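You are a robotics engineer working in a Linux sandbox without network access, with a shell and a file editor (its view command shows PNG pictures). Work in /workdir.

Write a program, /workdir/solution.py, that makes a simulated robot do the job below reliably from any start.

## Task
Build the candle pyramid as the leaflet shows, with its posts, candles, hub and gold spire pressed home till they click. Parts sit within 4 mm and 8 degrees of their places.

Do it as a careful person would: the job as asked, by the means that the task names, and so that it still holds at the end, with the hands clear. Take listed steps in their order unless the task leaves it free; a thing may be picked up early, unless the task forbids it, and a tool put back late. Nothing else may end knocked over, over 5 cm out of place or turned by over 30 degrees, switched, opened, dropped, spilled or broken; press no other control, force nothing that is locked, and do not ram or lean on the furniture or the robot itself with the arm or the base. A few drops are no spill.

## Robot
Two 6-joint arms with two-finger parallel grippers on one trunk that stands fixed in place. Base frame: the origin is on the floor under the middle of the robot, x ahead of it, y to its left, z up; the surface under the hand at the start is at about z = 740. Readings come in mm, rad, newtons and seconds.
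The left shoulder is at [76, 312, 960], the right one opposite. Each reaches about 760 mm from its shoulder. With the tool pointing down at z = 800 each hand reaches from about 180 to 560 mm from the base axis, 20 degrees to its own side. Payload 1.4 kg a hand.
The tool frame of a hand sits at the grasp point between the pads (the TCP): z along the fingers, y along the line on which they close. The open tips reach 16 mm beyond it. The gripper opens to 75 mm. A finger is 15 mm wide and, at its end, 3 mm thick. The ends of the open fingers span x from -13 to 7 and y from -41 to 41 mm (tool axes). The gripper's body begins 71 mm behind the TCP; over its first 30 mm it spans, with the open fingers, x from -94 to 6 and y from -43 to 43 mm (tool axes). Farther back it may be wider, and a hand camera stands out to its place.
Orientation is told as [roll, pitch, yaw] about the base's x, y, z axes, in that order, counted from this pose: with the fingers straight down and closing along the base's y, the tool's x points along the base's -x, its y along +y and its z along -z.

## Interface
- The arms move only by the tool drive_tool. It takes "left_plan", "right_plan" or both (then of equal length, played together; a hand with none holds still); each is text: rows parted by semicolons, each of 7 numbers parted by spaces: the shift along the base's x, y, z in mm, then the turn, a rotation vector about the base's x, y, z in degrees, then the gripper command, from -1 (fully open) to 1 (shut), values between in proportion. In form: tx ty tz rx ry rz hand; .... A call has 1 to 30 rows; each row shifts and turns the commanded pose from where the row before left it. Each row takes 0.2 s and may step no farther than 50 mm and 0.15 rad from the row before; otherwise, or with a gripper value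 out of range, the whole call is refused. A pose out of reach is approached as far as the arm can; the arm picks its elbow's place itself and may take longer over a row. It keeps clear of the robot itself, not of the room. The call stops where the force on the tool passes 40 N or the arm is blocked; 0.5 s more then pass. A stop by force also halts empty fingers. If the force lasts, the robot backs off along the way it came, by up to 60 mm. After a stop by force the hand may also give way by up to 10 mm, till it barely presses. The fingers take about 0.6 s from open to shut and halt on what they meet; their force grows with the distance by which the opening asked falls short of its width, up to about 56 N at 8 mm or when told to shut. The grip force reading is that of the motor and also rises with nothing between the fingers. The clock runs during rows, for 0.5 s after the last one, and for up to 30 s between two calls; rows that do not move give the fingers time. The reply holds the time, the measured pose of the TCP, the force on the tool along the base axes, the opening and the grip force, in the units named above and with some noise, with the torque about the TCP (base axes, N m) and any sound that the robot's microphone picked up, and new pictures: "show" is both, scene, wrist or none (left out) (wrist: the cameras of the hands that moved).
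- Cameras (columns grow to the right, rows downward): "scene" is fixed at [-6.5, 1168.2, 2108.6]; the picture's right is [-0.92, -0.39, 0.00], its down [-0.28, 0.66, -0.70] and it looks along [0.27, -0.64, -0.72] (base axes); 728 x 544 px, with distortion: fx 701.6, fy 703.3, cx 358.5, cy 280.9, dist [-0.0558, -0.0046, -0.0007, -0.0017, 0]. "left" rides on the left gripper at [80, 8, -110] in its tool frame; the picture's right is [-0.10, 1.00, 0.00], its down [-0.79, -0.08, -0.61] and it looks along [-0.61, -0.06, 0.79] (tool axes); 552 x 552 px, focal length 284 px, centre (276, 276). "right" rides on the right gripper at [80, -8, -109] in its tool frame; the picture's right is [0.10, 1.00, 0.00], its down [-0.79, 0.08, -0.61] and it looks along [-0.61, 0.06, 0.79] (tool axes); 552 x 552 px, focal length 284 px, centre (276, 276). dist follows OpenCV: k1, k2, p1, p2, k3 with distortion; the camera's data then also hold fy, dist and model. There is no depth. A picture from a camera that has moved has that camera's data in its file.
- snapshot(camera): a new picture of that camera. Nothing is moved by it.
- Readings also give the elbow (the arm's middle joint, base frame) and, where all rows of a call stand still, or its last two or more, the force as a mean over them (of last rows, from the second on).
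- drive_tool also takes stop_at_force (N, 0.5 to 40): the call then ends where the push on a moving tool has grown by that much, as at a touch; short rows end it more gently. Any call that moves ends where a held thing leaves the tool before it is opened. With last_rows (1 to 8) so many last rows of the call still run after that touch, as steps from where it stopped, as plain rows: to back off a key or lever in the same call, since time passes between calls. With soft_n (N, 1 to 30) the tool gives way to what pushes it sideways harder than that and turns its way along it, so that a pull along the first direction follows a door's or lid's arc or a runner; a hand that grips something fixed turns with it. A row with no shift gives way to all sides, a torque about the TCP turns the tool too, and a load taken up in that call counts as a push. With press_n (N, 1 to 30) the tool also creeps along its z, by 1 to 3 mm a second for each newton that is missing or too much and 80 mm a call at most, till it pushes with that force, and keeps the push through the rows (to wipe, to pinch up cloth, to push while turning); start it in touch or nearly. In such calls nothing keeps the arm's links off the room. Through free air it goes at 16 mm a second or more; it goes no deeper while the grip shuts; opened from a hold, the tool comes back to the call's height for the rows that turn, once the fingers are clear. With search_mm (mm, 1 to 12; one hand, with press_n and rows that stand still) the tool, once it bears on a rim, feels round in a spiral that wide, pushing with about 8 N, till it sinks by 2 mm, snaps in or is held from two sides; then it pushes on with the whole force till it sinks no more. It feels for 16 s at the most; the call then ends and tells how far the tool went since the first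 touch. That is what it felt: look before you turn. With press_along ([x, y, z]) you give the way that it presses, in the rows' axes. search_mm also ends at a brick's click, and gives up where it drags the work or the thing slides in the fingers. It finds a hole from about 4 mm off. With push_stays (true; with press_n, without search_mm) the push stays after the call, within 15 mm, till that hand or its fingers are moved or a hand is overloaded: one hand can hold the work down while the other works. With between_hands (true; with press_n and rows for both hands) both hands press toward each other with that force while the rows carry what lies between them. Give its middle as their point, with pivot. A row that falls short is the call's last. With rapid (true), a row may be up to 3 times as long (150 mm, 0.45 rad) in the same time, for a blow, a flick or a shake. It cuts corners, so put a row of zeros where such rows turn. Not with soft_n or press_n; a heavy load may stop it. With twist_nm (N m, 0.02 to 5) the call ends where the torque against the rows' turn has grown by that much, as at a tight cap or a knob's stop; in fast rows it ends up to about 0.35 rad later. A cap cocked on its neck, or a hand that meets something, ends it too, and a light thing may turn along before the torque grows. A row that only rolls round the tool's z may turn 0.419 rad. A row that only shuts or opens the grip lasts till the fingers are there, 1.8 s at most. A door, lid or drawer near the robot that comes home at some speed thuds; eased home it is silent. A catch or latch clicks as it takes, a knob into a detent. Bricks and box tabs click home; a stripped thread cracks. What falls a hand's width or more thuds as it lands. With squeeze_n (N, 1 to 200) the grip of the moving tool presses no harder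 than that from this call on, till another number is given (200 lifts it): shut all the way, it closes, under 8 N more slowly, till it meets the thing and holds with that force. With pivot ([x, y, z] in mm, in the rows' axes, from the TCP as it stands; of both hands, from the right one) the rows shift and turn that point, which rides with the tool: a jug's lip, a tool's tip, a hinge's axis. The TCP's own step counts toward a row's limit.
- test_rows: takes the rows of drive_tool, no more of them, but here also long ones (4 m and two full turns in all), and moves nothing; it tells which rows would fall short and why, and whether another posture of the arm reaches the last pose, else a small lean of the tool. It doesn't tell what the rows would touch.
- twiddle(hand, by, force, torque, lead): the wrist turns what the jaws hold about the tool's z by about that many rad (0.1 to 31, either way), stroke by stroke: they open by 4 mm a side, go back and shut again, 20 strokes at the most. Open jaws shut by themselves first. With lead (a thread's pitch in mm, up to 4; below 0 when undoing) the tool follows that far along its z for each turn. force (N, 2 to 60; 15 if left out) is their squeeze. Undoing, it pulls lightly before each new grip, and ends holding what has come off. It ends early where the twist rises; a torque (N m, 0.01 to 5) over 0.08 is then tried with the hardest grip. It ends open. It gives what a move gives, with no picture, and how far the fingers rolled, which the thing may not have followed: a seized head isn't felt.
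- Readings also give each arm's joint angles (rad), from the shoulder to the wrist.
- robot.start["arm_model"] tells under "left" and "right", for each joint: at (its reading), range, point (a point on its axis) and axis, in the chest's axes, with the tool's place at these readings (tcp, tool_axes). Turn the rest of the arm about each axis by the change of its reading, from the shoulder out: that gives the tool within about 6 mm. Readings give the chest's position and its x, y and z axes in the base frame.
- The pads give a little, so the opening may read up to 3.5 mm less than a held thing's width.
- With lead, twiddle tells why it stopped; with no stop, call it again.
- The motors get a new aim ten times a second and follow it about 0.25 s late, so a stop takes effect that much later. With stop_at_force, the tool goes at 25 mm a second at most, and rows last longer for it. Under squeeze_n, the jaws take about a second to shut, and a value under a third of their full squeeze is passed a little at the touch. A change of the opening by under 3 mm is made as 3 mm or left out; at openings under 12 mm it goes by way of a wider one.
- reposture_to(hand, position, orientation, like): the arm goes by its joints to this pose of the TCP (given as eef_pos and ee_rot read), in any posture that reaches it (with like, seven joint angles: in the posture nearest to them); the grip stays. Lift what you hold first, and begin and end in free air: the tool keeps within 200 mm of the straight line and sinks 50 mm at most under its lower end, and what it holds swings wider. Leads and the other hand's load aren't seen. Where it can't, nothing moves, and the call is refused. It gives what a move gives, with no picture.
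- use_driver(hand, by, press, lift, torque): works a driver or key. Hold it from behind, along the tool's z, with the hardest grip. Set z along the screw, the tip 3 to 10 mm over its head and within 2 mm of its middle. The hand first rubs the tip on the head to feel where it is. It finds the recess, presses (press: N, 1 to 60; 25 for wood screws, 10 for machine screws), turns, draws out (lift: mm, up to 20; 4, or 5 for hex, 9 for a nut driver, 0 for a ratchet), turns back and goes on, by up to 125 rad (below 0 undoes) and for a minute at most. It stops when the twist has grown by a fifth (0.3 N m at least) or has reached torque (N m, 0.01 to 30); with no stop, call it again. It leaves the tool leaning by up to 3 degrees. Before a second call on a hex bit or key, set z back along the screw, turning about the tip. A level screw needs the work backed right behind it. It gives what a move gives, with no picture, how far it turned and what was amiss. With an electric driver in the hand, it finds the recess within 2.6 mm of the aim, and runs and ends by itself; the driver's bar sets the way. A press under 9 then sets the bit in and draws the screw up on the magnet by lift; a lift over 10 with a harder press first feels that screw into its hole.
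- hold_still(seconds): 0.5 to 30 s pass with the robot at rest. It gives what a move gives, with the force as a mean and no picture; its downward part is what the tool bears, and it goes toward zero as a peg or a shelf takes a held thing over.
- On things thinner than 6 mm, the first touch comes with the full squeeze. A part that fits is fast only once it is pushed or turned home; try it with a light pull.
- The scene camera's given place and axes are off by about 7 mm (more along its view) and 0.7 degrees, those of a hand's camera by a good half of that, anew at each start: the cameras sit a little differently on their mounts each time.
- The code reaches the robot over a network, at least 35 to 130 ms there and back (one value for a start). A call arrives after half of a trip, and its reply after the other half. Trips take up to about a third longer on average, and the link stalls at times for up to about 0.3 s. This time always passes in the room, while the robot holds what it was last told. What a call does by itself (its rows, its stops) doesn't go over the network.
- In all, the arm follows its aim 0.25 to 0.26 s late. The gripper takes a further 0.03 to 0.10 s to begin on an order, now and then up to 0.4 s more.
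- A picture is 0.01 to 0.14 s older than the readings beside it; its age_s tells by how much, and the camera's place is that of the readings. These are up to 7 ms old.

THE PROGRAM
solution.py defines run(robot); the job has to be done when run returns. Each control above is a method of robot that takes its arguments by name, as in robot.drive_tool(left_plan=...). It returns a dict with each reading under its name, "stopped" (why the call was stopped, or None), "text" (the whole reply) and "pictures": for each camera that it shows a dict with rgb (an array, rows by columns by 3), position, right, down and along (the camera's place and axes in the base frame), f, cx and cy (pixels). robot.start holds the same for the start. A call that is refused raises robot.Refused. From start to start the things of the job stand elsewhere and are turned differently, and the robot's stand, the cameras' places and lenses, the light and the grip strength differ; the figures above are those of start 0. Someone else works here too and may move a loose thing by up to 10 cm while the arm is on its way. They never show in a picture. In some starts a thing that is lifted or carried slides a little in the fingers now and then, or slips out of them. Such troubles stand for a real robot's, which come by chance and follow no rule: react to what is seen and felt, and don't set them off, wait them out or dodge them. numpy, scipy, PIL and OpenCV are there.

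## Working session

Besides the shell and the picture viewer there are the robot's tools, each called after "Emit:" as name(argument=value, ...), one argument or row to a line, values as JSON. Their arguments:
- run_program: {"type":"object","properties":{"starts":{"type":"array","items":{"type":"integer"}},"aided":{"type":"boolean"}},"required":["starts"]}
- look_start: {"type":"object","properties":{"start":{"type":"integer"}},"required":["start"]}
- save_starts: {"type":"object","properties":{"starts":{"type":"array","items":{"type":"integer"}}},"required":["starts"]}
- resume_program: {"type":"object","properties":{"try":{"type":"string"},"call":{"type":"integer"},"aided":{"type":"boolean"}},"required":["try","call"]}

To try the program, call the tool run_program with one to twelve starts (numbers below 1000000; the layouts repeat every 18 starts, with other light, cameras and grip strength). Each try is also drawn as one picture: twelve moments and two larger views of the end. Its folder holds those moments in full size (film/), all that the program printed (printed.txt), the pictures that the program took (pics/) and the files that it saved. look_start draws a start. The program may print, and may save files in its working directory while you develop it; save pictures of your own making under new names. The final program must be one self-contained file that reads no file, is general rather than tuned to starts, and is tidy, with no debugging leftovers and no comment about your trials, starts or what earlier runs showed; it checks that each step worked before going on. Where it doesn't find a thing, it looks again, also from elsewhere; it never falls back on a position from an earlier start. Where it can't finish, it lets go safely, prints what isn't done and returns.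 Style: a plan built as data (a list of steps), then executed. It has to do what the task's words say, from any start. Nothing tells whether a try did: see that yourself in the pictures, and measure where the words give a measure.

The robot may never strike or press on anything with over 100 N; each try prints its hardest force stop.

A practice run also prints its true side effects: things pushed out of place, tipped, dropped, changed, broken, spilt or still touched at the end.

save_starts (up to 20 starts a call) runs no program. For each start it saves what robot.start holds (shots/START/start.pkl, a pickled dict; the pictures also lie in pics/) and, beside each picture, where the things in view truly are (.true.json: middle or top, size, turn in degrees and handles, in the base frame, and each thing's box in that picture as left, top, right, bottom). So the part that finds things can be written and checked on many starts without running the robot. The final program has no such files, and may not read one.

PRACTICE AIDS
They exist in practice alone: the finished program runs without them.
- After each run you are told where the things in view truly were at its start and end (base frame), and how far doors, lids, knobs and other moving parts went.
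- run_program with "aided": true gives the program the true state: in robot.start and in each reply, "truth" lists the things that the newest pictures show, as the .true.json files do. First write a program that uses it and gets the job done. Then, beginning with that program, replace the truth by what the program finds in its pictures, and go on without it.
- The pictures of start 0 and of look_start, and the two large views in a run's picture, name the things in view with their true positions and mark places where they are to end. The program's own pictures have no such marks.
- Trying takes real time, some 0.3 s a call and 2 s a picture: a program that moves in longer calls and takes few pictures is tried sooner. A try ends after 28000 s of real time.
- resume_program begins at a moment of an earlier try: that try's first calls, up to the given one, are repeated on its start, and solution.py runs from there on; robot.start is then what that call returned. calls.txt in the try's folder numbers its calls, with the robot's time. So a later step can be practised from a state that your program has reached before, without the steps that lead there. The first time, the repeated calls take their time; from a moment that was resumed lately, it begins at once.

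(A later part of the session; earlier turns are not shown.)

```bash
cd /workdir && cat src/30_view.py src/40_arm.py
```

```text
# ---------------------------------------------------------------- pictures

def colour_space(rgb, cloth):
    """Redness, yellowness and brightness, each as a logarithm and relative to the table cloth."""
    r, g, b = np.moveaxis(np.log((rgb + 10.0) / (cloth + 10.0), dtype=np.float32), -1, 0)
    return np.stack([r - g, g - b, (r + 2 * g + b) / 4], -1)


def likeness(colours, material):
    """The density of these colours on things of that material."""
    total = 0.0
    for weight, mean, width in COLOURS[material]:
        z = (colours - np.float32(mean)) / np.float32(width)
        total = total + float(weight / np.prod(width) / 14) * (1 + np.einsum("...i,...i", z, z) / 6) ** -4.5
    return total


class View:
    """A picture and the lens that took it. The camera's pose is passed in, as it is refined."""

    def __init__(self, picture):
        self.rgb = picture["rgb"].astype(np.float32)
        self.focal = np.array([picture["f"], picture.get("fy", picture["f"])])
        self.centre = np.array([picture["cx"], picture["cy"]]) - 0.5
        self.bend = picture.get("dist", (0.0, 0.0))[:2]
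        self.size = np.array(self.rgb.shape[1::-1])
        u, _, vt = np.linalg.svd(np.c_[picture["right"], picture["down"], picture["along"]])
        self.pose = pose(picture["position"], u @ vt)
        self.cloth = np.array([135.0, 145.0, 150.0], np.float32)
        self.layout = []

    def project(self, points):
        local = (points - self.pose[:3, 3]) @ self.pose[:3, :3]
        flat = local[..., :2] / np.maximum(local[..., 2:], 1.0)
        if self.bend[0]:
            r2 = np.minimum((flat ** 2).sum(-1, keepdims=True), 1.5)
            flat = flat * (1 + self.bend[0] * r2 + self.bend[1] * r2 ** 2)
        return flat * self.focal + self.centre, local[..., 2]

    def inside(self, pixels, margin=2):
        return ((pixels > margin) & (pixels < self.size - 1 - margin)).all(-1)

    def rays(self, pixels):
        flat = (pixels - self.centre) / self.focal
        return np.c_[flat, np.ones(len(flat))] @ self.pose[:3, :3].T

    def sample(self, pixels):
        pixels = pixels.astype(np.float32)
        return cv2.remap(self.rgb, pixels[..., 0], pixels[..., 1], cv2.INTER_CUBIC, borderMode=cv2.BORDER_REPLICATE).clip(0)

    def arrange(self, solids):
        """Notes where each piece of these (solid, pose) pairs falls in the picture."""
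        self.layout = []
        for solid, T in solids:
            pixels, depth = self.project(carry(T, solid.corners))
            low, high = pixels.min(1), pixels.max(1)
            shows = (depth.max(1) > 5) & (high > 0).all(1) & (low < self.size).all(1)
            if shows.any():
                eye = carry(inverse(T), self.pose[:3, 3])
                planes = solid.planes[shows]
                heights = planes[..., :3] @ eye + planes[..., 3]
                normals = planes[..., :3] @ T[:3, :3].T
                self.layout.append((low[shows], high[shows], normals, heights, solid.materials[shows]))
        self.layout = [np.concatenate(column).astype(np.float32) for column in zip(*self.layout)]

    def cast(self, pixels):
        """Depth and material of what the model shows at these pixels."""
        rays, eye = self.rays(pixels), self.pose[:3, 3]
        depth = np.where(rays[:, 2] < -1e-3, (TABLE - eye[2]) / np.minimum(rays[:, 2], -1e-3), 1e5)
        spot = eye + rays * depth[:, None]
        on_cloth = (np.abs(spot[:, 0] - 480) < 190) & (np.abs(spot[:, 1]) < 560)
        material = np.where(on_cloth, CLOTH, ROOM)
        if self.layout:
            low, high, normals, heights, materials = self.layout
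            u, v = pixels[:, :1], pixels[:, 1:]
            ray, piece = np.nonzero((u > low[:, 0]) & (u < high[:, 0]) & (v > low[:, 1]) & (v < high[:, 1]))
            slope = np.einsum("nkj,nj->nk", normals[piece], rays[ray].astype(np.float32))
            crossing = -heights[piece] / np.where(np.abs(slope) < 1e-7, 1e-7, slope)
            enter = np.where(slope <= -1e-7, crossing, 0).max(1)
            leave = np.where(slope > -1e-7, crossing, np.inf).min(1)
            hits = np.flatnonzero((enter < leave) & (enter < depth[ray]))
            hits = hits[np.argsort(-enter[hits])]
            depth[ray[hits]], material[ray[hits]] = enter[hits], materials[piece[hits]]
        return depth, material

    def balance(self):
        """Takes the cloth's colour from where the model shows bare table."""
        grid = np.mgrid[8:self.size[0] - 8:14, 8:self.size[1] - 8:14].reshape(2, -1).T
        colours = self.rgb[grid[:, 1], grid[:, 0]][self.cast(grid.astype(float))[1] == CLOTH]
        colours = colours[(colours[:, 2] > 0.92 * colours[:, 0]) & (colours[:, 1] > 70) & (colours[:, 2] < 235)]
        if len(colours) > 20:
            self.cloth = np.median(colours, 0)

    def outline(self, solid, T):
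        """The solid's visible edge points, their pixels and normals, and the materials on both sides."""
        points, tangents = solid.edges(carry(inverse(T), self.pose[:3, 3]))
        points, tangents = carry(T, points), tangents @ T[:3, :3].T
        pixels, depth = self.project(points)
        along = self.project(points + tangents)[0] - pixels
        keep = self.inside(pixels, 4) & (depth > 20) & (np.linalg.norm(along, axis=1) * depth > 0.2 * self.focal[0])
        keep = np.flatnonzero(keep)
        keep = keep[np.unique((pixels[keep] // 2.5) @ (1, 1000), return_index=True)[1]]
        points, pixels, depth, normals = points[keep], pixels[keep], depth[keep], unit(along[keep])[:, ::-1] * (1, -1)
        near, material = self.cast(np.vstack([pixels + k * normals for k in (-0.6, 0.6, -2.2, 2.2)]))
        near, material = near.reshape(4, -1), material.reshape(4, -1)
        nearest = np.minimum(near[0], near[1])
        keep = (np.abs(nearest - depth) < 2.5 + 0.012 * depth) & (material[0] != material[1])
        keep &= (material[0] == material[2]) & (material[1] == material[3])
        return points[keep], pixels[keep], normals[keep], material[:2, keep].T

    def edge_scores(self, pixels, normals, materials, reach):
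        """How much each spot along each normal, in half pixels, looks like the expected edge."""
        offsets = np.arange(-reach - 3, reach + 3.1, 0.5)
        line = pixels[:, None] + offsets[:, None] * normals[:, None]
        aside = 0.7 * normals[:, None, ::-1] * (1, -1)
        rgb = (self.sample(line + aside) + self.sample(line - aside)) / 2
        colours = colour_space(rgb, self.cloth)
        like = np.empty((2,) + colours.shape[:2], np.float32)
        for side in (0, 1):
            for material in np.unique(materials[:, side]):
                rows = materials[:, side] == material
                like[side, rows] = likeness(colours[rows], material)
        share = like / (like.sum(0) + 0.01)
        count = len(offsets) - 12
        before = sum(share[0, :, k:k + count] for k in (0, 1, 2, 3)) / 4
        after = sum(share[1, :, k:k + count] for k in (9, 10, 11, 12)) / 4
        step = np.linalg.norm(rgb[:, 2:] - rgb[:, :-2], axis=-1)
        left, middle, right = (step[:, k:k + count] for k in (4, 5, 6))
        crest = (middle >= left) & (middle > right)
        exact = offsets[6:-6] + 0.25 * (right - left) / np.maximum(2 * middle - left - right, 1e-3) * crest
        return exact, crest * before * after * middle / (middle + 10)

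    def edge_jacobian(self, points, normals):
        """Pixels that each edge point goes along its normal for a mm along each base axis."""
        local = (points - self.pose[:3, 3]) @ self.pose[:3, :3]
        scaled = normals * self.focal / local[:, 2:]
        return np.c_[scaled, -(scaled * local[:, :2]).sum(1) / local[:, 2]] @ self.pose[:3, :3].T


def pick_edges(offsets, scores, expected, spread):
    """For each line the likeliest edge near the expected offset, and how far to trust it."""
    odds = scores / (1 + ((offsets - expected[:, None]) / spread[:, None]) ** 2 / 3) ** 2
    best = odds.argmax(1)
    rows = np.arange(len(best))
    return offsets[rows, best], odds[rows, best] / (odds.sum(1) + 0.08)



# ---------------------------------------------------------------- arms

JOINTS = [0, 1, 3, 4, 5, 6]
UPRIGHT = np.array([0, 0, 90, 0, 90, 0]) * DEG
STIFFNESS = np.array([80, 80, 80, 14, 10, 10]) * 1e3            # N mm per rad
TRAIL = np.array([[4, 17, 13, 8, 9, 8], [-4, -12, -10, -13, -9, -8]]) * 1e-3   # reading less command, going down and up
OPENING = 75.0
DRIFT = np.repeat([0.8, 0.2 * DEG], 3)
ARM_ERRORS = np.concatenate([DRIFT, [0.012] * 6, [0.06] * 3, [7] * 3, [0.01] * 3, [0.002] * 6])


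class Arm:
    """An arm's kinematics and readings, and how far its tool truly lies from where it is read.

    That error is a sum of: a drift, joint offsets, turns of the tool about the wrist's axes,
    a shift and a turn in the base frame, and the play in each joint.
    """

    def __init__(self, name, start):
        model, chest = start["arm_model"][name], np.array(start["chest position"])
        self.name = name
        self.zero, self.limits = np.array(model["at"])[JOINTS], np.array(model["range"])[JOINTS]
        self.pivots, self.axes = np.array(model["point"])[JOINTS] + chest, unit(np.array(model["axis"])[JOINTS])
        u, _, vt = np.linalg.svd(np.array(model["tool_axes"]).T)
        self.zero_tool = pose(model["tcp"] + chest, u @ vt)
        tool, jacobian, (foot, shoulder, elbow, wrist, swivel, roll) = self.forward(UPRIGHT)
        self.signs = np.sign(jacobian[3:].sum(0))
        self.foot, self.shoulder = foot[:2], complex(shoulder[0] - foot[0], shoulder[2])
        self.upper, self.fore = complex(*(elbow - shoulder)[::2]), complex(*(wrist - elbow)[::2])
        self.link = swivel[0] - wrist[0]
        self.hand = carry(inverse(tool), (swivel[0], roll[1], roll[2]))
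        self.errors, self.states = np.zeros(len(ARM_ERRORS)), None
        self.play, self.trail = np.zeros(6), TRAIL.copy()
        self.opening, self.load = OPENING, None
        self.read = self.angles = None
        self.take(start)
        self.command = self.angles - self.trail.mean(0)

    def forward(self, angles):
        """The tool's pose, its Jacobian and the joints' places."""
        T, pivots, axes = np.eye(4), [], []
        for pivot, axis, angle in zip(self.pivots, self.axes, angles - self.zero):
            pivots.append(carry(T, pivot))
            axes.append(T[:3, :3] @ axis)
            R = turn(axis * angle)
            T = T @ pose(pivot - R @ pivot, R)
        T = T @ self.zero_tool
        return T, np.vstack([np.cross(axes, T[:3, 3] - pivots).T, np.transpose(axes)]), pivots

    def solve(self, T):
        """Joint angles for one or many tool poses; the elbow is straight where they are too far."""
        x, z = T[..., :3, 0], T[..., :3, 2]
        centre = T[..., :3, 3] + T[..., :3, :3] @ self.hand
        out = centre[..., 0] - self.foot[0] + 1j * (centre[..., 1] - self.foot[1])
        along, side = ((v[..., 0] + 1j * v[..., 1]) / out * abs(out) for v in (z, x))
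        link = along.real + 1j * z[..., 2]
        link = link / np.maximum(abs(link), 1e-9)
        reach = abs(out) + 1j * centre[..., 2] - self.link * link - self.shoulder
        a, b = abs(self.upper), abs(self.fore)
        bend = np.arccos(np.clip((abs(reach) ** 2 - a * a - b * b) / (2 * a * b), -1, 1))
        upper = np.angle(reach) - np.angle(a + b * np.exp(-1j * bend))
        shoulder = np.angle(self.upper) - upper
        elbow = np.angle(self.fore) - (upper - bend) - shoulder
        swivel = np.arcsin(np.clip(along.imag, -1, 1))
        level = (side.real + 1j * x[..., 2]) / link
        roll = np.arctan2(side.imag * np.cos(swivel) - level.real * np.sin(swivel), -level.imag)
        wrist = wrap(-np.angle(link) - shoulder - elbow)
        return UPRIGHT + self.signs * np.stack([np.angle(out), shoulder, elbow, wrist, swivel, roll], -1)

    def slack(self, angles):
        """How far the nearest joint is from its stop, or the elbow from being too straight to steer."""
        stops = np.minimum(angles - self.limits[:, 0], self.limits[:, 1] - angles).min(-1)
        return np.minimum(stops, (angles[..., 2] - 0.75) / 2)

    def take(self, reply):
        """Notes the readings, and returns how far the joints have moved."""
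        roll, pitch, yaw = reply[self.name + "_ee_rot"]
        self.read = tool_at(reply[self.name + "_eef_pos"], pitch, yaw, roll)
        self.gap = reply[self.name + "_finger_gap"]
        self.force = np.array(reply.get(self.name + "_mean force", reply[self.name + "_ft_force"]))
        angles = self.solve(self.read)
        change = angles - (angles if self.angles is None else self.angles)
        self.angles, self.play = angles, np.clip(self.play + change * (abs(change) > 0.002) / 0.005, -1, 1)
        self.effects = self.error_effects(angles)
        return np.linalg.norm(change)

    def error_effects(self, angles):
        jacobian = self.forward(angles)[1]
        turns = np.vstack([np.zeros((3, 3)), jacobian[3:, 3:]])
        return np.hstack([np.eye(6), jacobian, turns, np.eye(6), jacobian * self.play])

    def pose(self):
        return moved(self.read, self.effects @ self.errors)

    def twist(self, size):
        H = np.zeros((6, size))
        H[:, self.states] = adjoint(pose(self.pose()[:3, 3])) @ self.effects
        return H

    def angles_for(self, T):
        """The joint readings at which the tool truly has this pose."""
        angles = self.solve(moved(T, -self.effects @ self.errors))
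        for _ in range(2):
            angles = self.solve(moved(T, -self.error_effects(angles) @ self.errors))
        return angles

    def pose_at(self, angles):
        return moved(self.forward(angles)[0], self.error_effects(angles) @ self.errors)
```

```bash
cd /workdir && cat src/50_world.py src/55_find.py src/60_sight.py
```

```text
# ---------------------------------------------------------------- what is known of the world

def spread(shift, tilt, height=None, spin=None):
    """Standard deviations of a pose: mm sideways and in height, degrees of tilt and of spin."""
    return np.array([shift, shift, shift if height is None else height,
                     tilt * DEG, tilt * DEG, (tilt if spin is None else spin) * DEG])


JITTER = spread(0.15, 0.15)         # by how much one picture misjudges a part, however many edges it shows
EDGE_NOISE, SIZE_NOISE = 0.6, 0.7   # pixels: of one edge point, and of a part's apparent size


class Body:
    """A solid with a pose on its parent: an arm, another body, or the room."""

    def __init__(self, solid, parent=None, local=np.eye(4), kind=None):
        self.solid, self.parent, self.local, self.kind = solid, parent, local, kind
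        self.states, self.seat, self.found = None, None, parent is not None

    def pose(self):
        return self.local if self.parent is None else self.parent.pose() @ self.local

    def chain(self):
        """This body and the bodies that it rests on."""
        return [self] + (self.parent.chain() if isinstance(self.parent, Body) else [])

    def twist(self, size):
        """The small motion of this body, about the base frame's origin, for each error in the filter."""
        H = np.zeros((6, size)) if self.parent is None else self.parent.twist(size)
        if self.states is not None:
            T = self.pose()
            H[:, self.states] += adjoint(pose(T[:3, 3], T[:3, :3] @ self.local[:3, :3].T))
        return H


class World:
    """The places of all parts and the errors of the arms and their cameras, with their joint covariance."""

    def __init__(self, start):
        self.covariance = np.zeros((0, 0))
        self.arms = {name: Arm(name, start) for name in HANDS}
        self.bodies, self.kit = [], []
        for name, arm in self.arms.items():
            arm.states = self.grow(ARM_ERRORS)
            arm.camera = self.add(Body(None, arm, inverse(arm.read) @ View(start["pictures"][name]).pose))
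            self.loosen(arm.camera, spread(3.5, 0.4))
            arm.fingers = [Body(finger, arm) for finger in FINGERS]
            arm.palm = Body(PALM, arm)
        self.take(start)
        for kind in LOOSE:
            thing = self.add(Body(kind.solid, kind=kind))
            self.kit.append(thing)
            for member, local in RACKS.get(kind, ()):
                self.kit.append(self.add(Body(member.solid, thing, local, member)))
                self.loosen(self.kit[-1], spread(0.4, 1.5, 0.3))

    @property
    def parts(self):
        return [body for body in self.kit if body.chain()[-1].found]

    def all(self, kind):
        return [body for body in self.kit if body.kind is kind]

    def family(self, body):
        return [other for other in self.kit if body in other.chain()]

    def grow(self, deviations):
        size = len(self.covariance)
        self.covariance = np.pad(self.covariance, (0, len(deviations)))
        self.covariance[size:, size:] = np.diag(np.square(deviations))
        return slice(size, len(self.covariance))

    def add(self, body):
        body.states = self.grow(np.zeros(6))
        self.bodies.append(body)
        return body

    def loosen(self, body, deviations, about=None):
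        """Makes a body's pose less certain; it may turn about a point of its parent."""
        A = adjoint(pose((0, 0, 0) if about is None else about - body.local[:3, 3]))
        self.covariance[body.states, body.states] += A @ np.diag(deviations ** 2) @ A.T

    def put(self, body, parent, T, deviations, twist=None):
        """The body is now at about the pose T and rides on this parent.

        What was known of its place is forgotten, unless the twist tells with which errors it goes.
        """
        size = len(self.covariance)
        body.parent, body.local, body.found = parent, T if parent is None else inverse(parent.pose()) @ T, True
        link = np.eye(size)
        link[body.states] = 0
        if twist is not None:
            frame = pose(T[:3, 3], T[:3, :3] @ body.local[:3, :3].T)
            link[body.states] = adjoint(inverse(frame)) @ (twist - (0 if parent is None else parent.twist(size)))
        self.covariance = link @ self.covariance @ link.T
        self.loosen(body, deviations)

    def lose(self, body):
        """Nothing is known of where this body is, but that it was last here."""
        self.put(body, None, body.pose(), np.zeros(6))
        body.found, body.seat = False, None

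    def hand_over(self, body, parent, deviations):
        self.put(body, parent, body.pose(), deviations, body.twist(len(self.covariance)))

    def put_as_seen(self, body, T, view):
        """Puts a body on the table where a picture shows it, and so with that camera's errors."""
        ray, follow = T[:3, 3] - view.pose[:3, 3], np.diag([1.0, 1, 1, 0, 0, 1])
        follow[:3, :3] -= np.outer(ray, UP) / ray[2]
        twist = adjoint(pose(T[:3, 3])) @ follow @ adjoint(pose(-T[:3, 3])) @ view.arm.camera.twist(len(self.covariance))
        lies = T[2, 2] < 0.9
        self.put(body, None, T, spread(5, 4 if lies else 0.05, 1 if lies else 0.05, 6), twist)

    def take(self, reply):
        for arm in self.arms.values():
            way = arm.take(reply)
            if way > 0.003:
                drift, keep = slice(arm.states.start, arm.states.start + 6), np.exp(-0.02 - way / 0.6)
                arm.errors[:6] *= keep
                self.covariance[drift] *= keep
                self.covariance[:, drift] *= keep
                self.covariance[drift, drift] += np.diag(DRIFT ** 2) * (1 - keep ** 2) * (1 if arm.angles[2] > 0.9 else 25)
            for side, finger in zip((1, -1), arm.fingers):
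                finger.local = at(0, side * arm.gap / 2, 0)

    def save(self):
        places = [(body.parent, body.local, body.found) for body in self.bodies]
        return self.covariance.copy(), [arm.errors.copy() for arm in self.arms.values()], places

    def restore(self, saved):
        self.covariance = saved[0].copy()
        for arm, errors in zip(self.arms.values(), saved[1]):
            arm.errors = errors.copy()
        for body, place in zip(self.bodies, saved[2]):
            body.parent, body.local, body.found = place

    def correct(self, change):
        for arm in self.arms.values():
            arm.errors = arm.errors + change[arm.states]
        for body in self.bodies:
            if change[body.states].any():
                body.local = moved(body.local, change[body.states])

    def measure(self, row, residual, deviation):
        """Takes in one measured quantity; the row tells how it goes with the errors."""
        spill = self.covariance @ row
        gain = spill / (row @ spill + deviation ** 2)
        self.correct(gain * residual)
        self.covariance -= np.outer(gain, spill)

    def arrange(self, view):
        grippers = [body for arm in self.arms.values() for body in arm.fingers + [arm.palm]]
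        view.pose = view.arm.camera.pose()
        view.arrange([(body.solid, body.pose()) for body in self.parts + grippers])

    def fit(self, view, bodies):
        """Refines everything by the edges of these bodies in the picture. Returns how well each one matches."""
        size = len(self.covariance)
        total, quality, doubt = np.zeros(size), {}, None
        for narrowing in (1, 0.35, 0.1, 0):
            self.arrange(view)
            view.balance()
            camera = view.arm.camera.twist(size)
            seen, H, lines, jitter = [], [], [], []
            for body in bodies:
                T = body.pose()
                points, pixels, normals, materials = view.outline(body.solid, T)
                if len(points) >= 10:
                    slope = view.edge_jacobian(points, normals)
                    seen.append(body)
                    H.append(adjoint(pose(-T[:3, 3])) @ (body.twist(size) - camera))
                    lines.append((np.c_[slope, np.cross(points - T[:3, 3], slope)], pixels, normals, materials))
                    ray = np.r_[points.mean(0) - view.pose[:3, 3], 0, 0, 0] * SIZE_NOISE / np.linalg.norm(pixels.std(0))
                    jitter.append(np.diag(JITTER ** 2) + np.outer(ray, ray))
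            if not seen:
                return {}
            H = np.vstack(H)
            doubt = H @ self.covariance @ H.T + block_diag(*jitter)
            blocks = [slice(6 * k, 6 * k + 6) for k in range(len(seen))]
            edges = []
            for block, (J, pixels, normals, materials) in zip(blocks, lines):
                blur = np.clip(narrowing * np.sqrt(np.einsum("ni,ij,nj", J, doubt[block, block], J) / len(J)), 0.8, 22)
                edges.append((J, blur, *view.edge_scores(pixels, normals, materials, round(2.5 * blur) + 3 + round(4 * narrowing))))
            shift = np.zeros(len(H))
            for cooling in np.geomspace(1.5, 0.25, 6):
                information, pull = np.zeros_like(doubt), np.zeros(len(H))
                for body, block, (J, blur, offsets, scores) in zip(seen, blocks, edges):
                    width = max(cooling * (blur + 2 * narrowing), EDGE_NOISE)
                    found, trust = pick_edges(offsets, scores, J @ shift[block], np.full(len(J), width))
                    weighted = J.T * trust / width ** 2 / max(1, len(J) / 40) ** 0.5
                    information[block, block], pull[block] = weighted @ J, weighted @ found
                    quality[body] = trust.mean(), len(J)
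                gain = np.linalg.inv(np.eye(len(H)) + information @ doubt)
                step = gain @ (pull + information @ H @ total)
                shift = doubt @ step - H @ total
            change = self.covariance @ H.T @ step - total
            self.correct(change)
            total += change
        spill = self.covariance @ H.T
        self.covariance -= spill @ gain @ information @ spill.T
        self.covariance = (self.covariance + self.covariance.T) / 2
        self.arrange(view)
        return {body: quality[body] for body in seen}


def unexplained(view):
    """At every second pixel, how much likelier its colour is on each material than on what the model shows."""
    rgb = cv2.GaussianBlur(view.rgb, (0, 0), 0.6)[::2, ::2]
    colours = colour_space(rgb, view.cloth)
    pixels = np.mgrid[0:view.size[0]:2, 0:view.size[1]:2].T.astype(float)
    shown = np.hstack([view.cast(row.reshape(-1, 2))[1] for row in np.array_split(pixels, 8)]).reshape(rgb.shape[:2])
    shown[shown == ROOM] = CLOTH
    like = {material: likeness(colours, material) + 0.03 for material in range(CLOTH, GRIPPER + 1)}
    near = {material: cv2.dilate(np.uint8(shown == material), np.ones((5, 5))) for material in np.unique(shown)}
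    known = np.max([like[material] * near[material] for material in near], 0)
    hidden = near.get(GRIPPER, 0)
    return {material: np.float32(np.clip(np.log(like[material] / known), -2, 2) * (1 - hidden)) for material in like}


def candidates(view, gains, solids, rests):
    """Poses on the table at which these (solid, pose) pairs would explain the picture, the best first."""
    eye, layout = view.pose[:3, 3], view.layout
    materials = np.concatenate([solid.materials for solid, _ in solids])
    skin = np.vstack([carry(T, solid.skin[::7]) for solid, T in solids])
    promise = np.max([gains[material] for material in set(materials) - {HOLE, STEEL}], 0)

    def on_table(pixels, height):
        rays = view.rays(pixels)
        return eye + rays * ((TABLE + height - eye[2]) / np.minimum(rays[:, 2:], -0.15))

    height = np.mean([carry(rest, skin)[:, 2].mean() for rest in rests])
    spots = on_table(2.0 * np.argwhere(cv2.erode(promise, np.ones((2, 2))) > 1)[:, ::-1], height)
    spots = spots[(abs(spots[:, 0] - 480) < 290) & (abs(spots[:, 1]) < 620) & (np.linalg.norm(spots - eye, axis=1) < 3 * (eye[2] - TABLE))]
    cell = max(40, np.ptp(skin, axis=0).max() / 2.5)
    _, members, counts = np.unique(spots[:, :2] // cell, axis=0, return_inverse=True, return_counts=True)
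    found = []
    for index in np.flatnonzero(counts >= 5):
        spot = spots[members == index].mean(0)
        for rest in rests:
            T = shifted(rest, np.r_[spot[:2] - carry(rest, skin)[:, :2].mean(0), TABLE])
            pixels, depth = view.project(carry(T, skin))
            if depth.min() < 60:
                continue
            low, high = np.int32(pixels.min(0) // 2 - 5), np.int32(pixels.max(0) // 2 + 6)
            view.arrange([(solid, T @ local) for solid, local in solids])
            grid = np.mgrid[low[0]:high[0], low[1]:high[1]].T
            shown = view.cast(2.0 * grid.reshape(-1, 2))[1].reshape(grid.shape[:2])
            body = np.uint8(shown > CLOTH)
            rim = cv2.dilate(body, np.ones((5, 5))) - cv2.dilate(body, np.ones((3, 3)))
            play = int(0.4 * cell * view.focal[0] / depth.mean()) + 2
            size, corner = tuple(high - low + 2 * play), np.float32([[1, 0, play - low[0]], [0, 1, play - low[1]]])
            layers = [(gains[material], shown == material) for material in np.unique(shown[body > 0])]
            layers.append((-promise.clip(0) * float(min(2, 0.7 * body.sum() / max(rim.sum(), 1))), rim))
            score = sum(cv2.matchTemplate(cv2.warpAffine(gain, corner, size), np.float32(mask), cv2.TM_CCORR)
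                        for gain, mask in layers) / max(body.sum(), 12)
            _, best, _, place = cv2.minMaxLoc(score)
            middle = pixels.mean(0, keepdims=True)
            shift = on_table(middle + 2 * (np.array(place) - play), height) - on_table(middle, height)
            found.append((best, shifted(T, shift[0] * (1, 1, 0))))
    view.layout = layout
    return sorted((pair for pair in found if pair[0] > 0.35), key=lambda pair: -pair[0])


# ---------------------------------------------------------------- seeing

class Trouble(Exception):
    """Something went wrong that a new look, above all at the suspect, and another try may mend."""

    def __init__(self, text, suspect=None):
        super().__init__(text)
        self.suspect = suspect


SEEN, SURE, FOUND = 0.3, 0.45, 0.56     # shares of a model's edges that the picture bears out


def rests(kind, lying=False):
    """The poses in which a thing may rest on the table at the origin."""
    if not lying:
        yaws = np.arange(-45, 46, 9) if kind in RACKS else np.arange(0, max(kind.period / DEG, 1), 12)
        return [at(0, 0, 0, yaw * DEG) for yaw in (yaws if kind not in (HUB, TURNTABLE) else [0])]
    return []


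def alike(kind, T, near):
    """The pose T, turned about its axis to the like one that is nearest to another pose."""
    R = T[:3, :3].T @ near[:3, :3]
    spin = np.arctan2(R[1, 0] - R[0, 1], R[0, 0] + R[1, 1])
    return T @ at(0, 0, 0, spin - (wrap(spin, kind.period) if kind.period else 0))


def merit(quality, bodies):
    """The share of these bodies' edges that matched, and how many edge points show."""
    pairs = np.array([quality[body] for body in bodies if body in quality]).reshape(-1, 2)
    return pairs[:, 0] @ pairs[:, 1] / max(pairs[:, 1].sum(), 1), pairs[:, 1].sum()


class Sight:
    """Keeps the world up to date with the hand cameras' pictures."""

    def __init__(self, robot, world):
        self.robot, self.world = robot, world
        self.quality = {}
        self.spun = None

    def picture(self, arm):
        view = View(self.robot.snapshot(camera=arm.name)["pictures"][arm.name])
        view.arm = arm
        return view

    def calibrate(self, arm):
        """Finds from the fingers' edges how the camera sits on its mount."""
        view = self.picture(arm)
        for _ in range(2):
            self.world.fit(view, arm.fingers)

    def refine(self, view):
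        """Fits all parts to the picture, without heeding those that do not match it."""
        world = self.world
        saved = world.save()
        self.quality = world.fit(view, world.parts)
        good = [body for body, (share, _) in self.quality.items() if share > SEEN]
        if len(good) < len(self.quality):
            world.restore(saved)
            self.quality.update(world.fit(view, good))

    def look(self, arm, *needed):
        """Takes a picture. What is not where it was is sought in it; the needed things have to show."""
        world, view = self.world, self.picture(arm)
        for body in world.parts:
            if body.parent is None:
                world.loosen(body, spread(0.1, 0, 0, 0.05))
        saved = world.save()
        self.refine(view)
        if self.spun and abs(spin := self.best_spin(view, self.spun, 45 * DEG)) > 3 * DEG:
            local = self.spun.local @ at(0, 0, 0, spin)
            world.restore(saved)
            self.spun.local = local
            self.refine(view)
        self.spun = None
        for body in [body for body in world.parts if body.parent is None or body in needed]:
            share, count = merit(self.quality, [body])
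            if share < SURE and count >= (10 if body in needed else 40):
                self.mend(view, body)
        for body in needed:
            if merit(self.quality, [body])[0] < SEEN:
                raise Trouble(f"the {body.kind.name} does not show where it should", body)
        return view

    def mend(self, view, body):
        """Tries whether a body that matches poorly has slipped a little, or has been moved."""
        world, family = self.world, self.world.family(body)
        saved, before = world.save(), merit(self.quality, family)[0]
        world.loosen(body, spread(6, 0, 0, 4) if body.parent is None else spread(3, 4))
        quality = world.fit(view, family)
        if merit(quality, family)[0] > max(SURE, before + 0.08):
            self.refine(view)
            return
        world.restore(saved)
        if body.parent is None and before < SEEN:
            if self.locate(view, body, near=body.pose()):
                self.refine(view)

    def locate(self, view, body, near=None, lying=False):
        """Seeks a thing on the table in this picture, and returns whether it was found."""
        world, family = self.world, self.world.family(body)
        saved, old = world.save(), body.pose()
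        solids = [(member.solid, inverse(old) @ member.pose()) for member in family]
        body.found = False
        world.arrange(view)
        view.balance()
        guesses = near is not None and len(family) > 1 and [at(0, 0, 0, heading(old) + k * 9 * DEG) for k in range(-5, 6)]
        tried, best = [], (FOUND, None)
        for _, T in candidates(view, unexplained(view), solids, guesses or rests(body.kind, lying)):
            gaps = [gap_between(T, other) for other in tried]
            if len(tried) == 4 or any(np.linalg.norm(gap * (1, 1, 1, 40, 40, 40)) < 14 for gap in gaps):
                continue
            if near is not None and np.linalg.norm(gap_between(T, near)[:2]) > 140:
                continue
            tried.append(T)
            world.put_as_seen(body, alike(body.kind, T, old), view)
            world.fit(view, family)
            if body.kind in (HUB, TURNTABLE) and len(family) == 1:
                body.local = body.local @ at(0, 0, 0, self.best_spin(view, body, body.kind.period / 2))
                world.loosen(body, spread(0, 0, 0, 3))
            share, count = merit(world.fit(view, family), family)
            if share > best[0] and count >= 14:
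                best = share, world.save()
            world.restore(saved)
        world.restore(best[1] or saved)
        return best[1] is not None

    def match(self, view, bodies):
        """The share of these bodies' edges that the picture shows just where they are thought to be."""
        self.world.arrange(view)
        trusts = [0.0]
        for body in bodies:
            _, pixels, normals, materials = view.outline(body.solid, body.pose())
            if len(pixels):
                offsets, scores = view.edge_scores(pixels, normals, materials, 4)
                trusts += list(pick_edges(offsets, scores, np.zeros(len(pixels)), np.full(len(pixels), 1.5))[1])
        return np.mean(trusts)

    def best_spin(self, view, body, limit):
        """The turn of a body about its axis with which its pegs, slots and load match the picture best."""
        local, family = body.local, self.world.family(body)
        spins, matches = np.arange(-limit, limit + 0.01, 5 * DEG), []
        for spin in spins:
            body.local = local @ at(0, 0, 0, spin)
            matches.append(self.match(view, family) - 0.01 * abs(spin))
        body.local = local
        self.world.arrange(view)
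        return spins[np.argmax(matches)]
```

```bash
cd /workdir && cat src/65_moves.py src/70_grips.py src/75_seat.py
```

```text
# ---------------------------------------------------------------- moving

RUN_UP = 0.011


def gripper_points(opening):
    """Points on the fingers and on the rest of the gripper, in the tool's frame."""
    fingers = [finger.skin[::3] + (0, side * opening / 2, 0) for side, finger in zip((1, -1), FINGERS)]
    return np.vstack(fingers), np.vstack([PALM.skin, CAMERA.skin])


class Obstacles:
    """The table and the surfaces of some (solid, pose) pairs."""

    def __init__(self, solids):
        self.tree = cKDTree(np.vstack([carry(T, solid.skin) for solid, T in solids] + [np.zeros((1, 3))]))

    def clearance(self, points, enough=25.0):
        return min(self.tree.query(points, distance_upper_bound=enough)[0].min(), points[:, 2].min() - TABLE, enough)


def placed(bodies):
    return [(body.solid, body.pose()) for body in bodies]


class Moves:
    """Drives the arms. Friction leaves each joint short of its command, so commands lead by as much."""

    def __init__(self, robot, world):
        self.robot, self.world = robot, world
        self.clicked = False

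    def send(self, arm, commands):
        """Plays a list of joint commands, one row each, or more where a step is too long."""
        rows, last, grip = [], arm.forward(arm.command)[0], 1 - 2 * arm.opening / OPENING
        for command in commands:
            T = arm.forward(command)[0]
            step = gap_between(last, T)
            count = int(max(np.linalg.norm(step[:3]) / 48, np.linalg.norm(step[3:]) / 0.145)) + 1
            rows += [" ".join(f"{x:.4f}" for x in (*step[:3] / count, *step[3:] / count / DEG, grip))] * count
            last = T
        for first in range(0, len(rows), 30):
            reply = self.robot.drive_tool(**{arm.name + "_plan": ";".join(rows[first:first + 30])})
            self.world.take(reply)
            self.clicked |= "snap" in reply["text"] or "click" in reply["text"]
            if reply["stopped"] or "out of reach" in reply["text"]:
                arm.command = arm.angles
                raise Trouble(f"the {arm.name} arm stopped short")
        arm.command = commands[-1]

    def glide(self, arm, path, stride=40.0, free=True):
        """Goes through these joint readings. In free air it learns by how much the joints trail."""
        commands, last, run = [arm.command], arm.angles, np.zeros(6)
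        for goal in path:
            way = goal - last
            moving = abs(way) > 0.0008
            run = np.where(moving & (way * run < 0), 0, run) + way * moving
            lead = np.where(run > 0, arm.trail[1], arm.trail[0])
            length = np.linalg.norm(gap_between(arm.forward(last)[0], arm.forward(goal)[0])[:3])
            count = int(max(length, 350 * abs(way).max()) / stride) + 1
            for k in range(0 if len(commands) == 1 else 1, count + 1):
                commands.append(np.where(run != 0, last + way * k / count - lead, commands[-1]))
            last = goal
        self.send(arm, commands[1:] + commands[-1:])
        rest = arm.angles - arm.command
        if free and abs(arm.angles - last).max() > 0.08:
            arm.command = arm.angles - lead
            raise Trouble(f"the {arm.name} arm did not get there")
        if free:
            for row, way in enumerate((run < -0.004, run > 0.004)):
                arm.trail[row] += 0.45 * way * (rest - arm.trail[row])

    def line(self, arm, *goals, stride=15.0, free=True):
        """Goes along straight lines through these true poses of the tool."""
        path, T = [], arm.pose()
        for goal in goals:
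            step = gap_between(T, goal)
            count = int(max(np.linalg.norm(step[:3]), 150 * np.linalg.norm(step[3:])) / stride) + 1
            path += [arm.angles_for(moved(T, step * (k + 1) / count)) for k in range(count)]
            T = goal
        if arm.slack(np.array(path)).min() < -0.1:
            raise Trouble(f"the {arm.name} arm does not reach")
        self.glide(arm, path, 1.5 * stride, free)

    def rise(self, arm, height):
        self.line(arm, shifted(arm.pose(), UP * height), free=False)

    def retreat(self, arm, height):
        """Goes up, and as much toward the arm's foot as it has to."""
        inward = np.r_[unit(arm.foot - arm.pose()[:2, 3]), 0]
        goals = [shifted(arm.pose(), height * way) for way in (UP, UP + 0.5 * inward, 0.6 * UP + inward, 0.5 * UP, 0.1 * UP)]
        slacks = [min(arm.slack(arm.angles_for(goal)), 0.05) for goal in goals]
        self.line(arm, goals[np.argmax(slacks)], free=False)

    def swoop(self, arm, goal, height, free=True):
        """Comes straight down to the goal from a height. Joints that hardly share in that get a run-up before."""
        low, middle, high = (arm.angles_for(shifted(goal, UP * level)) for level in (0, height, height + 6))
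        idle = abs(low - middle) < 0.005
        low[idle] = middle[idle] = (0.65 * low + 0.35 * middle)[idle]
        start = middle - np.where(low < middle, -1, 1) * np.maximum(abs(high - middle), RUN_UP)
        lift = [arm.angles_for(shifted(arm.pose(), UP * 0.8 * height))] if arm.pose()[2, 3] < goal[2, 3] + 0.6 * height else []
        self.glide(arm, lift + [start, middle, low], 7.0, free)

    def bear(self, arm, angles, force, point):
        """The command with which the arm, held at these readings, pushes with a force at a point of the tool."""
        T, jacobian, _ = arm.forward(angles)
        torque = jacobian.T @ np.r_[force, np.cross(T[:3, :3] @ point, force)]
        share = np.clip(0.5 + torque / STIFFNESS / (arm.trail[0] - arm.trail[1]), 0, 1)
        return angles + np.clip(torque / STIFFNESS, -0.16, 0.16) - share * arm.trail[1] - (1 - share) * arm.trail[0]

    def ramp(self, arm, *commands):
        """Goes through these commands in small steps, and rests at the last."""
        rows = [arm.command]
        for command in commands:
            rows += list(np.linspace(rows[-1], command, int(abs(command - rows[-1]).max() / 0.025) + 2)[1:])
        self.send(arm, rows[1:] + rows[-1:])

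    def push(self, arm, force, point):
        """Presses straight down where the tool is. Something has to bear it."""
        self.ramp(arm, self.bear(arm, arm.angles, -UP * force, point))

    def relax(self, arm):
        self.push(arm, 0.0, np.zeros(3))

    def coax(self, arm, point, depth):
        """Leans straight down, which slides a part down a chamfer, and then aims that much deeper."""
        lean, drop = (arm.angles_for(shifted(arm.pose(), -UP * way)) for way in (1, depth))
        lean = self.bear(arm, lean, -UP * 3.0, point)
        self.ramp(arm, lean, lean, self.bear(arm, drop, -UP * 0.4, point))

    def grip(self, arm, opening):
        arm.opening = min(opening, OPENING)
        self.send(arm, [arm.command])

    def travel(self, arm, goal):
        """Goes to a pose by the shortest of some arched ways that keeps clear of everything."""
        world = self.world
        other = world.arms[OTHER_HAND[arm.name]]
        things = [body for body in world.parts if body is not arm.load] + other.fingers + [other.palm]
        obstacles = Obstacles(placed(things) + [(CAMERA, other.pose())])
        cloud = np.vstack(gripper_points(max(arm.opening, arm.gap)))[::2]
        if arm.load:
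            cloud = np.vstack([cloud, carry(arm.load.local, arm.load.solid.skin[::3])])
        ends = (arm.pose(), goal)
        room = [obstacles.clearance(carry(T, cloud)) for T in ends]
        farthest = max(LEAFLET, *(beyond(carry(T, cloud)) for T in ends)) + 5

        def arch(T, height):
            inward = np.r_[unit(arm.foot - T[:2, 3]), 0]
            levels = sorted({0, min(height, 70), height})
            return [arm.angles_for(shifted(T, UP * level + inward * 0.7 * max(0, level - 70))) for level in levels]

        def shortfall(path):
            worst = 0.0
            for a, b in zip(path, path[1:]):
                for angles in np.linspace(a, b, int(abs(b - a).max() / 0.04) + 2)[1:]:
                    T = arm.pose_at(angles)
                    points = carry(T, cloud)
                    need = min(24, *(r - 2 + 0.25 * np.linalg.norm((T - end)[:3, 3]) for r, end in zip(room, ends)))
                    worst = max(worst, need - obstacles.clearance(points), beyond(points) - farthest)
                    if worst > 12:
                        return worst
            return worst

        ups, downs = ([arch(T, height) for height in (0, 35, 70, 120, 180, 240)] for T in ends)
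        paths = [np.array(up + down[::-1]) for up in ups for down in downs]
        paths = [path for path in paths if arm.slack(path[1:]).min() > -0.02]
        best = (12, None)
        for path in sorted(paths, key=lambda path: np.linalg.norm(np.diff(path, axis=0), axis=1).sum()):
            best = min(best, (shortfall(path), path), key=lambda pair: pair[0])
            if best[0] <= 0:
                break
        if best[1] is None:
            raise Trouble(f"the {arm.name} arm finds no clear way")
        self.glide(arm, best[1][1:])


LEAFLET = 650.0


def beyond(points):
    """How far the points reach toward the leaflet, which leans back behind the work."""
    return np.max(points[:, 0] - 0.25 * (points[:, 2] - TABLE) - 2 * np.maximum(abs(points[:, 1] + 100) - 300, 0))


# ---------------------------------------------------------------- choosing grips

PITCHES = np.array([15, 22, 30, 37, 44, 50, 56, 62]) * DEG
LOWEST_CORNER = np.array([6.5, 0.0, 16.0])


@cache
def grips(kind):
    """Tool poses in a part's frame, by hold and pitch and then by heading, and a cost for each."""
    tools, costs = [], []
    for rank, (forward, height) in enumerate(kind.holds):
        for pitch in PITCHES:
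            tool = tool_at((forward - 1, 0, height), -pitch) @ pose(-LOWEST_CORNER)
            foot = carry(inverse(tool), -UP * 10) - (80, 0, -110)
            aslant = np.arccos(unit(foot) @ (-0.61, 0, 0.79))
            tools.append([at(0, 0, 0, np.pi * (2 * k / kind.headings + (forward < 0))) @ tool for k in range(kind.headings)])
            costs.append(0.2 * rank + 0.4 * ((pitch - 35 * DEG) / (25 * DEG)) ** 2 + lack(-aslant, -32 * DEG, 12 * DEG))
    return np.array(tools), np.array(costs)


def lack(value, enough, scale):
    return (np.maximum(enough - value, 0) / scale) ** 2


def hover_height(kind, T, tool):
    """How far over its grip the hand has to be for the fingertips to clear the part."""
    return max(45.0, carry(T, kind.solid.skin)[:, 2].max() - tool[2, 3] + 36)


class Access:
    """The cost for an arm of each grip on a part that has the pose T. Collisions are checked on demand."""

    def __init__(self, arm, kind, T, obstacles, margin, choices=None):
        self.pose, self.obstacles, self.own = T, obstacles, Obstacles([(kind.solid, T)])
        self.grips, costs = choices or grips(kind)
        self.fingers, self.body = gripper_points(min(kind.width + 2 * margin, OPENING))
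        error = arm.effects @ arm.errors
        tools = pose(-error[:3]) @ T @ self.grips
        tools[..., :3, :3] = turn(-error[3:]) @ tools[..., :3, :3]
        angles, over = arm.solve(tools), arm.solve(pose(UP * 70) @ tools)
        slack = np.minimum(arm.slack(angles), arm.slack(over) + 0.04)
        self.cost = costs[:, None] + 2 * lack(slack, 0.3, 0.25) + 0.6 * (angles[..., 4] - np.pi / 2) ** 2 + 0.2 * angles[..., 5] ** 2
        self.cost[(slack < 0.06) | (tools[..., 2, 2] > -0.2)] = np.inf
        self.checked = np.zeros(self.cost.shape, bool)

    def check(self, index):
        if self.checked[index]:
            return
        self.checked[index] = True
        tool = self.pose @ self.grips[index]
        fingers, body = carry(tool, self.fingers), carry(tool, self.body)
        near = self.obstacles.clearance(np.vstack([fingers + UP * lift for lift in (0, 8, 20)]), 8)
        far = near > 0.8 and min(self.own.clearance(body) + 4, *(self.obstacles.clearance(body + UP * lift) for lift in (0, 25, 50)))
        self.cost[index] += np.inf if far < 7 else lack(near, 7, 5) + 2 * lack(far, 22, 14)

    def best(self):
        while True:
            index = np.unravel_index(self.cost.argmin(), self.cost.shape)
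            if self.checked[index] or self.cost[index] == np.inf:
                return self.cost[index], self.grips[index]
            self.check(index)


def best_grip(pick, place, period):
    """The cost of the cheapest grip that suits both ends, and that grip."""
    rows, headings = pick.cost.shape
    stride = max(1, round(headings * period / (2 * np.pi)))
    while True:
        alike = place.cost.reshape(rows, -1, stride)
        total = pick.cost + np.tile(alike.min(1), headings // stride)
        row, side = np.unravel_index(total.argmin(), total.shape)
        other = alike[row, :, side % stride].argmin() * stride + side % stride
        if total.min() == np.inf or pick.checked[row, side] and place.checked[row, other]:
            return total.min(), pick.grips[row, side]
        place.check((row, other))
        if place.cost[row, other] < np.inf:
            pick.check((row, side))


# ---------------------------------------------------------------- setting a held part in its seat

SPOTS = np.mgrid[-6:6.1:0.3, -5.1:5.2:0.3].reshape(2, -1).T     # outward from the arm's foot, and sideways
PRESS = (7, 12, 16, 20, 25, 30)                                 # newtons


def caught(starts):
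    """For each place of touching down, the chance of dropping into a seat that lies at each spot.

    An arm that is held up on its way down slides outward, so a touch sweeps a short line.
    """
    way = SPOTS - np.reshape(starts, (-1, 1, 2))
    return 0.8 * np.exp(-((way[..., 0] - 1.2) / 1.9) ** 4 - (way[..., 1] / 0.9) ** 2)


class Seating:
    """The held part, and the seat on the host that it is to go into."""

    def __init__(self, builder, arm, host, seat):
        self.moves, self.builder, self.arm, self.part, self.host, self.seat = builder.moves, builder, arm, arm.load, host, seat
        x, y = unit((host.pose() @ seat)[:2, 3] - arm.foot)
        self.outward = np.array([[x, -y], [y, x]])

    def goal(self, height, aside=(0, 0)):
        """The tool's pose that holds the part over its seat."""
        return shifted(self.host.pose() @ self.seat, np.r_[self.outward @ aside, height]) @ inverse(self.part.local)

    def offset(self):
        """Where the part's foot is from its seat: outward, sideways and up."""
        way = carry(self.part.pose(), self.part.kind.foot) - carry(self.host.pose() @ self.seat, self.part.kind.foot)
        return np.r_[way[:2] @ self.outward, way[2]]

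    def look(self):
        self.builder.look_at_load(self.arm, self.host)

    def run(self):
        kind, planned = self.part.kind, self.goal(0)
        self.moves.travel(self.arm, self.goal(kind.rims[0] + 24))
        self.look()
        if np.linalg.norm(gap_between(planned, self.goal(0))[:2]) > 25:
            raise Trouble(f"the {self.host.kind.name} has been moved")
        for rim, floor, stroke in zip(kind.rims, (*kind.rims[1:], -3), (11, 6)):
            self.enter(rim, stroke)
            self.lower(floor + 1.5)
        self.bottom_out()

    def enter(self, rim, stroke):
        """Touches down where the seat is likeliest, given the pictures and the misses, till the part is past the rim."""
        sight = unit(self.arm.camera.pose()[:2, 2]) @ self.outward
        belief = (1 + ((SPOTS @ sight / 1.1) ** 2 + (SPOTS @ (-sight[1], sight[0]) / 0.6) ** 2) / 4) ** -3
        for _ in range(14):
            chances = caught(SPOTS) @ belief
            for patience in (0.7, 0.55, 0.3, 0):
                self.moves.swoop(self.arm, self.goal(rim + 1.8, SPOTS[chances.argmax()]), stroke)
                self.look()
                sweep = caught(self.offset()[:2])[0]
                if sweep @ belief > patience * chances.max():
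                    break
            self.lower(rim - 5.5)
            if self.offset()[2] > rim - 3.5:
                self.moves.coax(self.arm, self.foot(), 5)
            self.builder.shake(self.host)
            if self.offset()[2] < rim - 3:
                return
            belief *= 1 - sweep
        raise Trouble(f"the {self.part.kind.name} does not go into its seat")

    def foot(self):
        return carry(self.part.local, self.part.kind.foot)

    def lower(self, height):
        way = self.offset()[2] - height
        if way > 0:
            self.moves.line(self.arm, shifted(self.arm.pose(), -UP * way), stride=2 + way / 12, free=False)

    def bottom_out(self):
        """Works the part down to the bottom, and presses it home."""
        kind = self.part.kind
        self.moves.clicked = False
        for _ in range(5):
            if self.offset()[2] > 1.5:
                self.moves.coax(self.arm, self.foot(), min(self.offset()[2] + 3, 9))
        for force in PRESS if kind.click else (3,):
            if self.offset()[2] > 4 + force / 3 or np.linalg.norm(self.offset()[:2]) > 7 + force / 2:
                break
            self.moves.push(self.arm, force, self.foot())
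            if self.moves.clicked or not kind.click:
                return
        raise Trouble(f"the {kind.name} does not go home")
```

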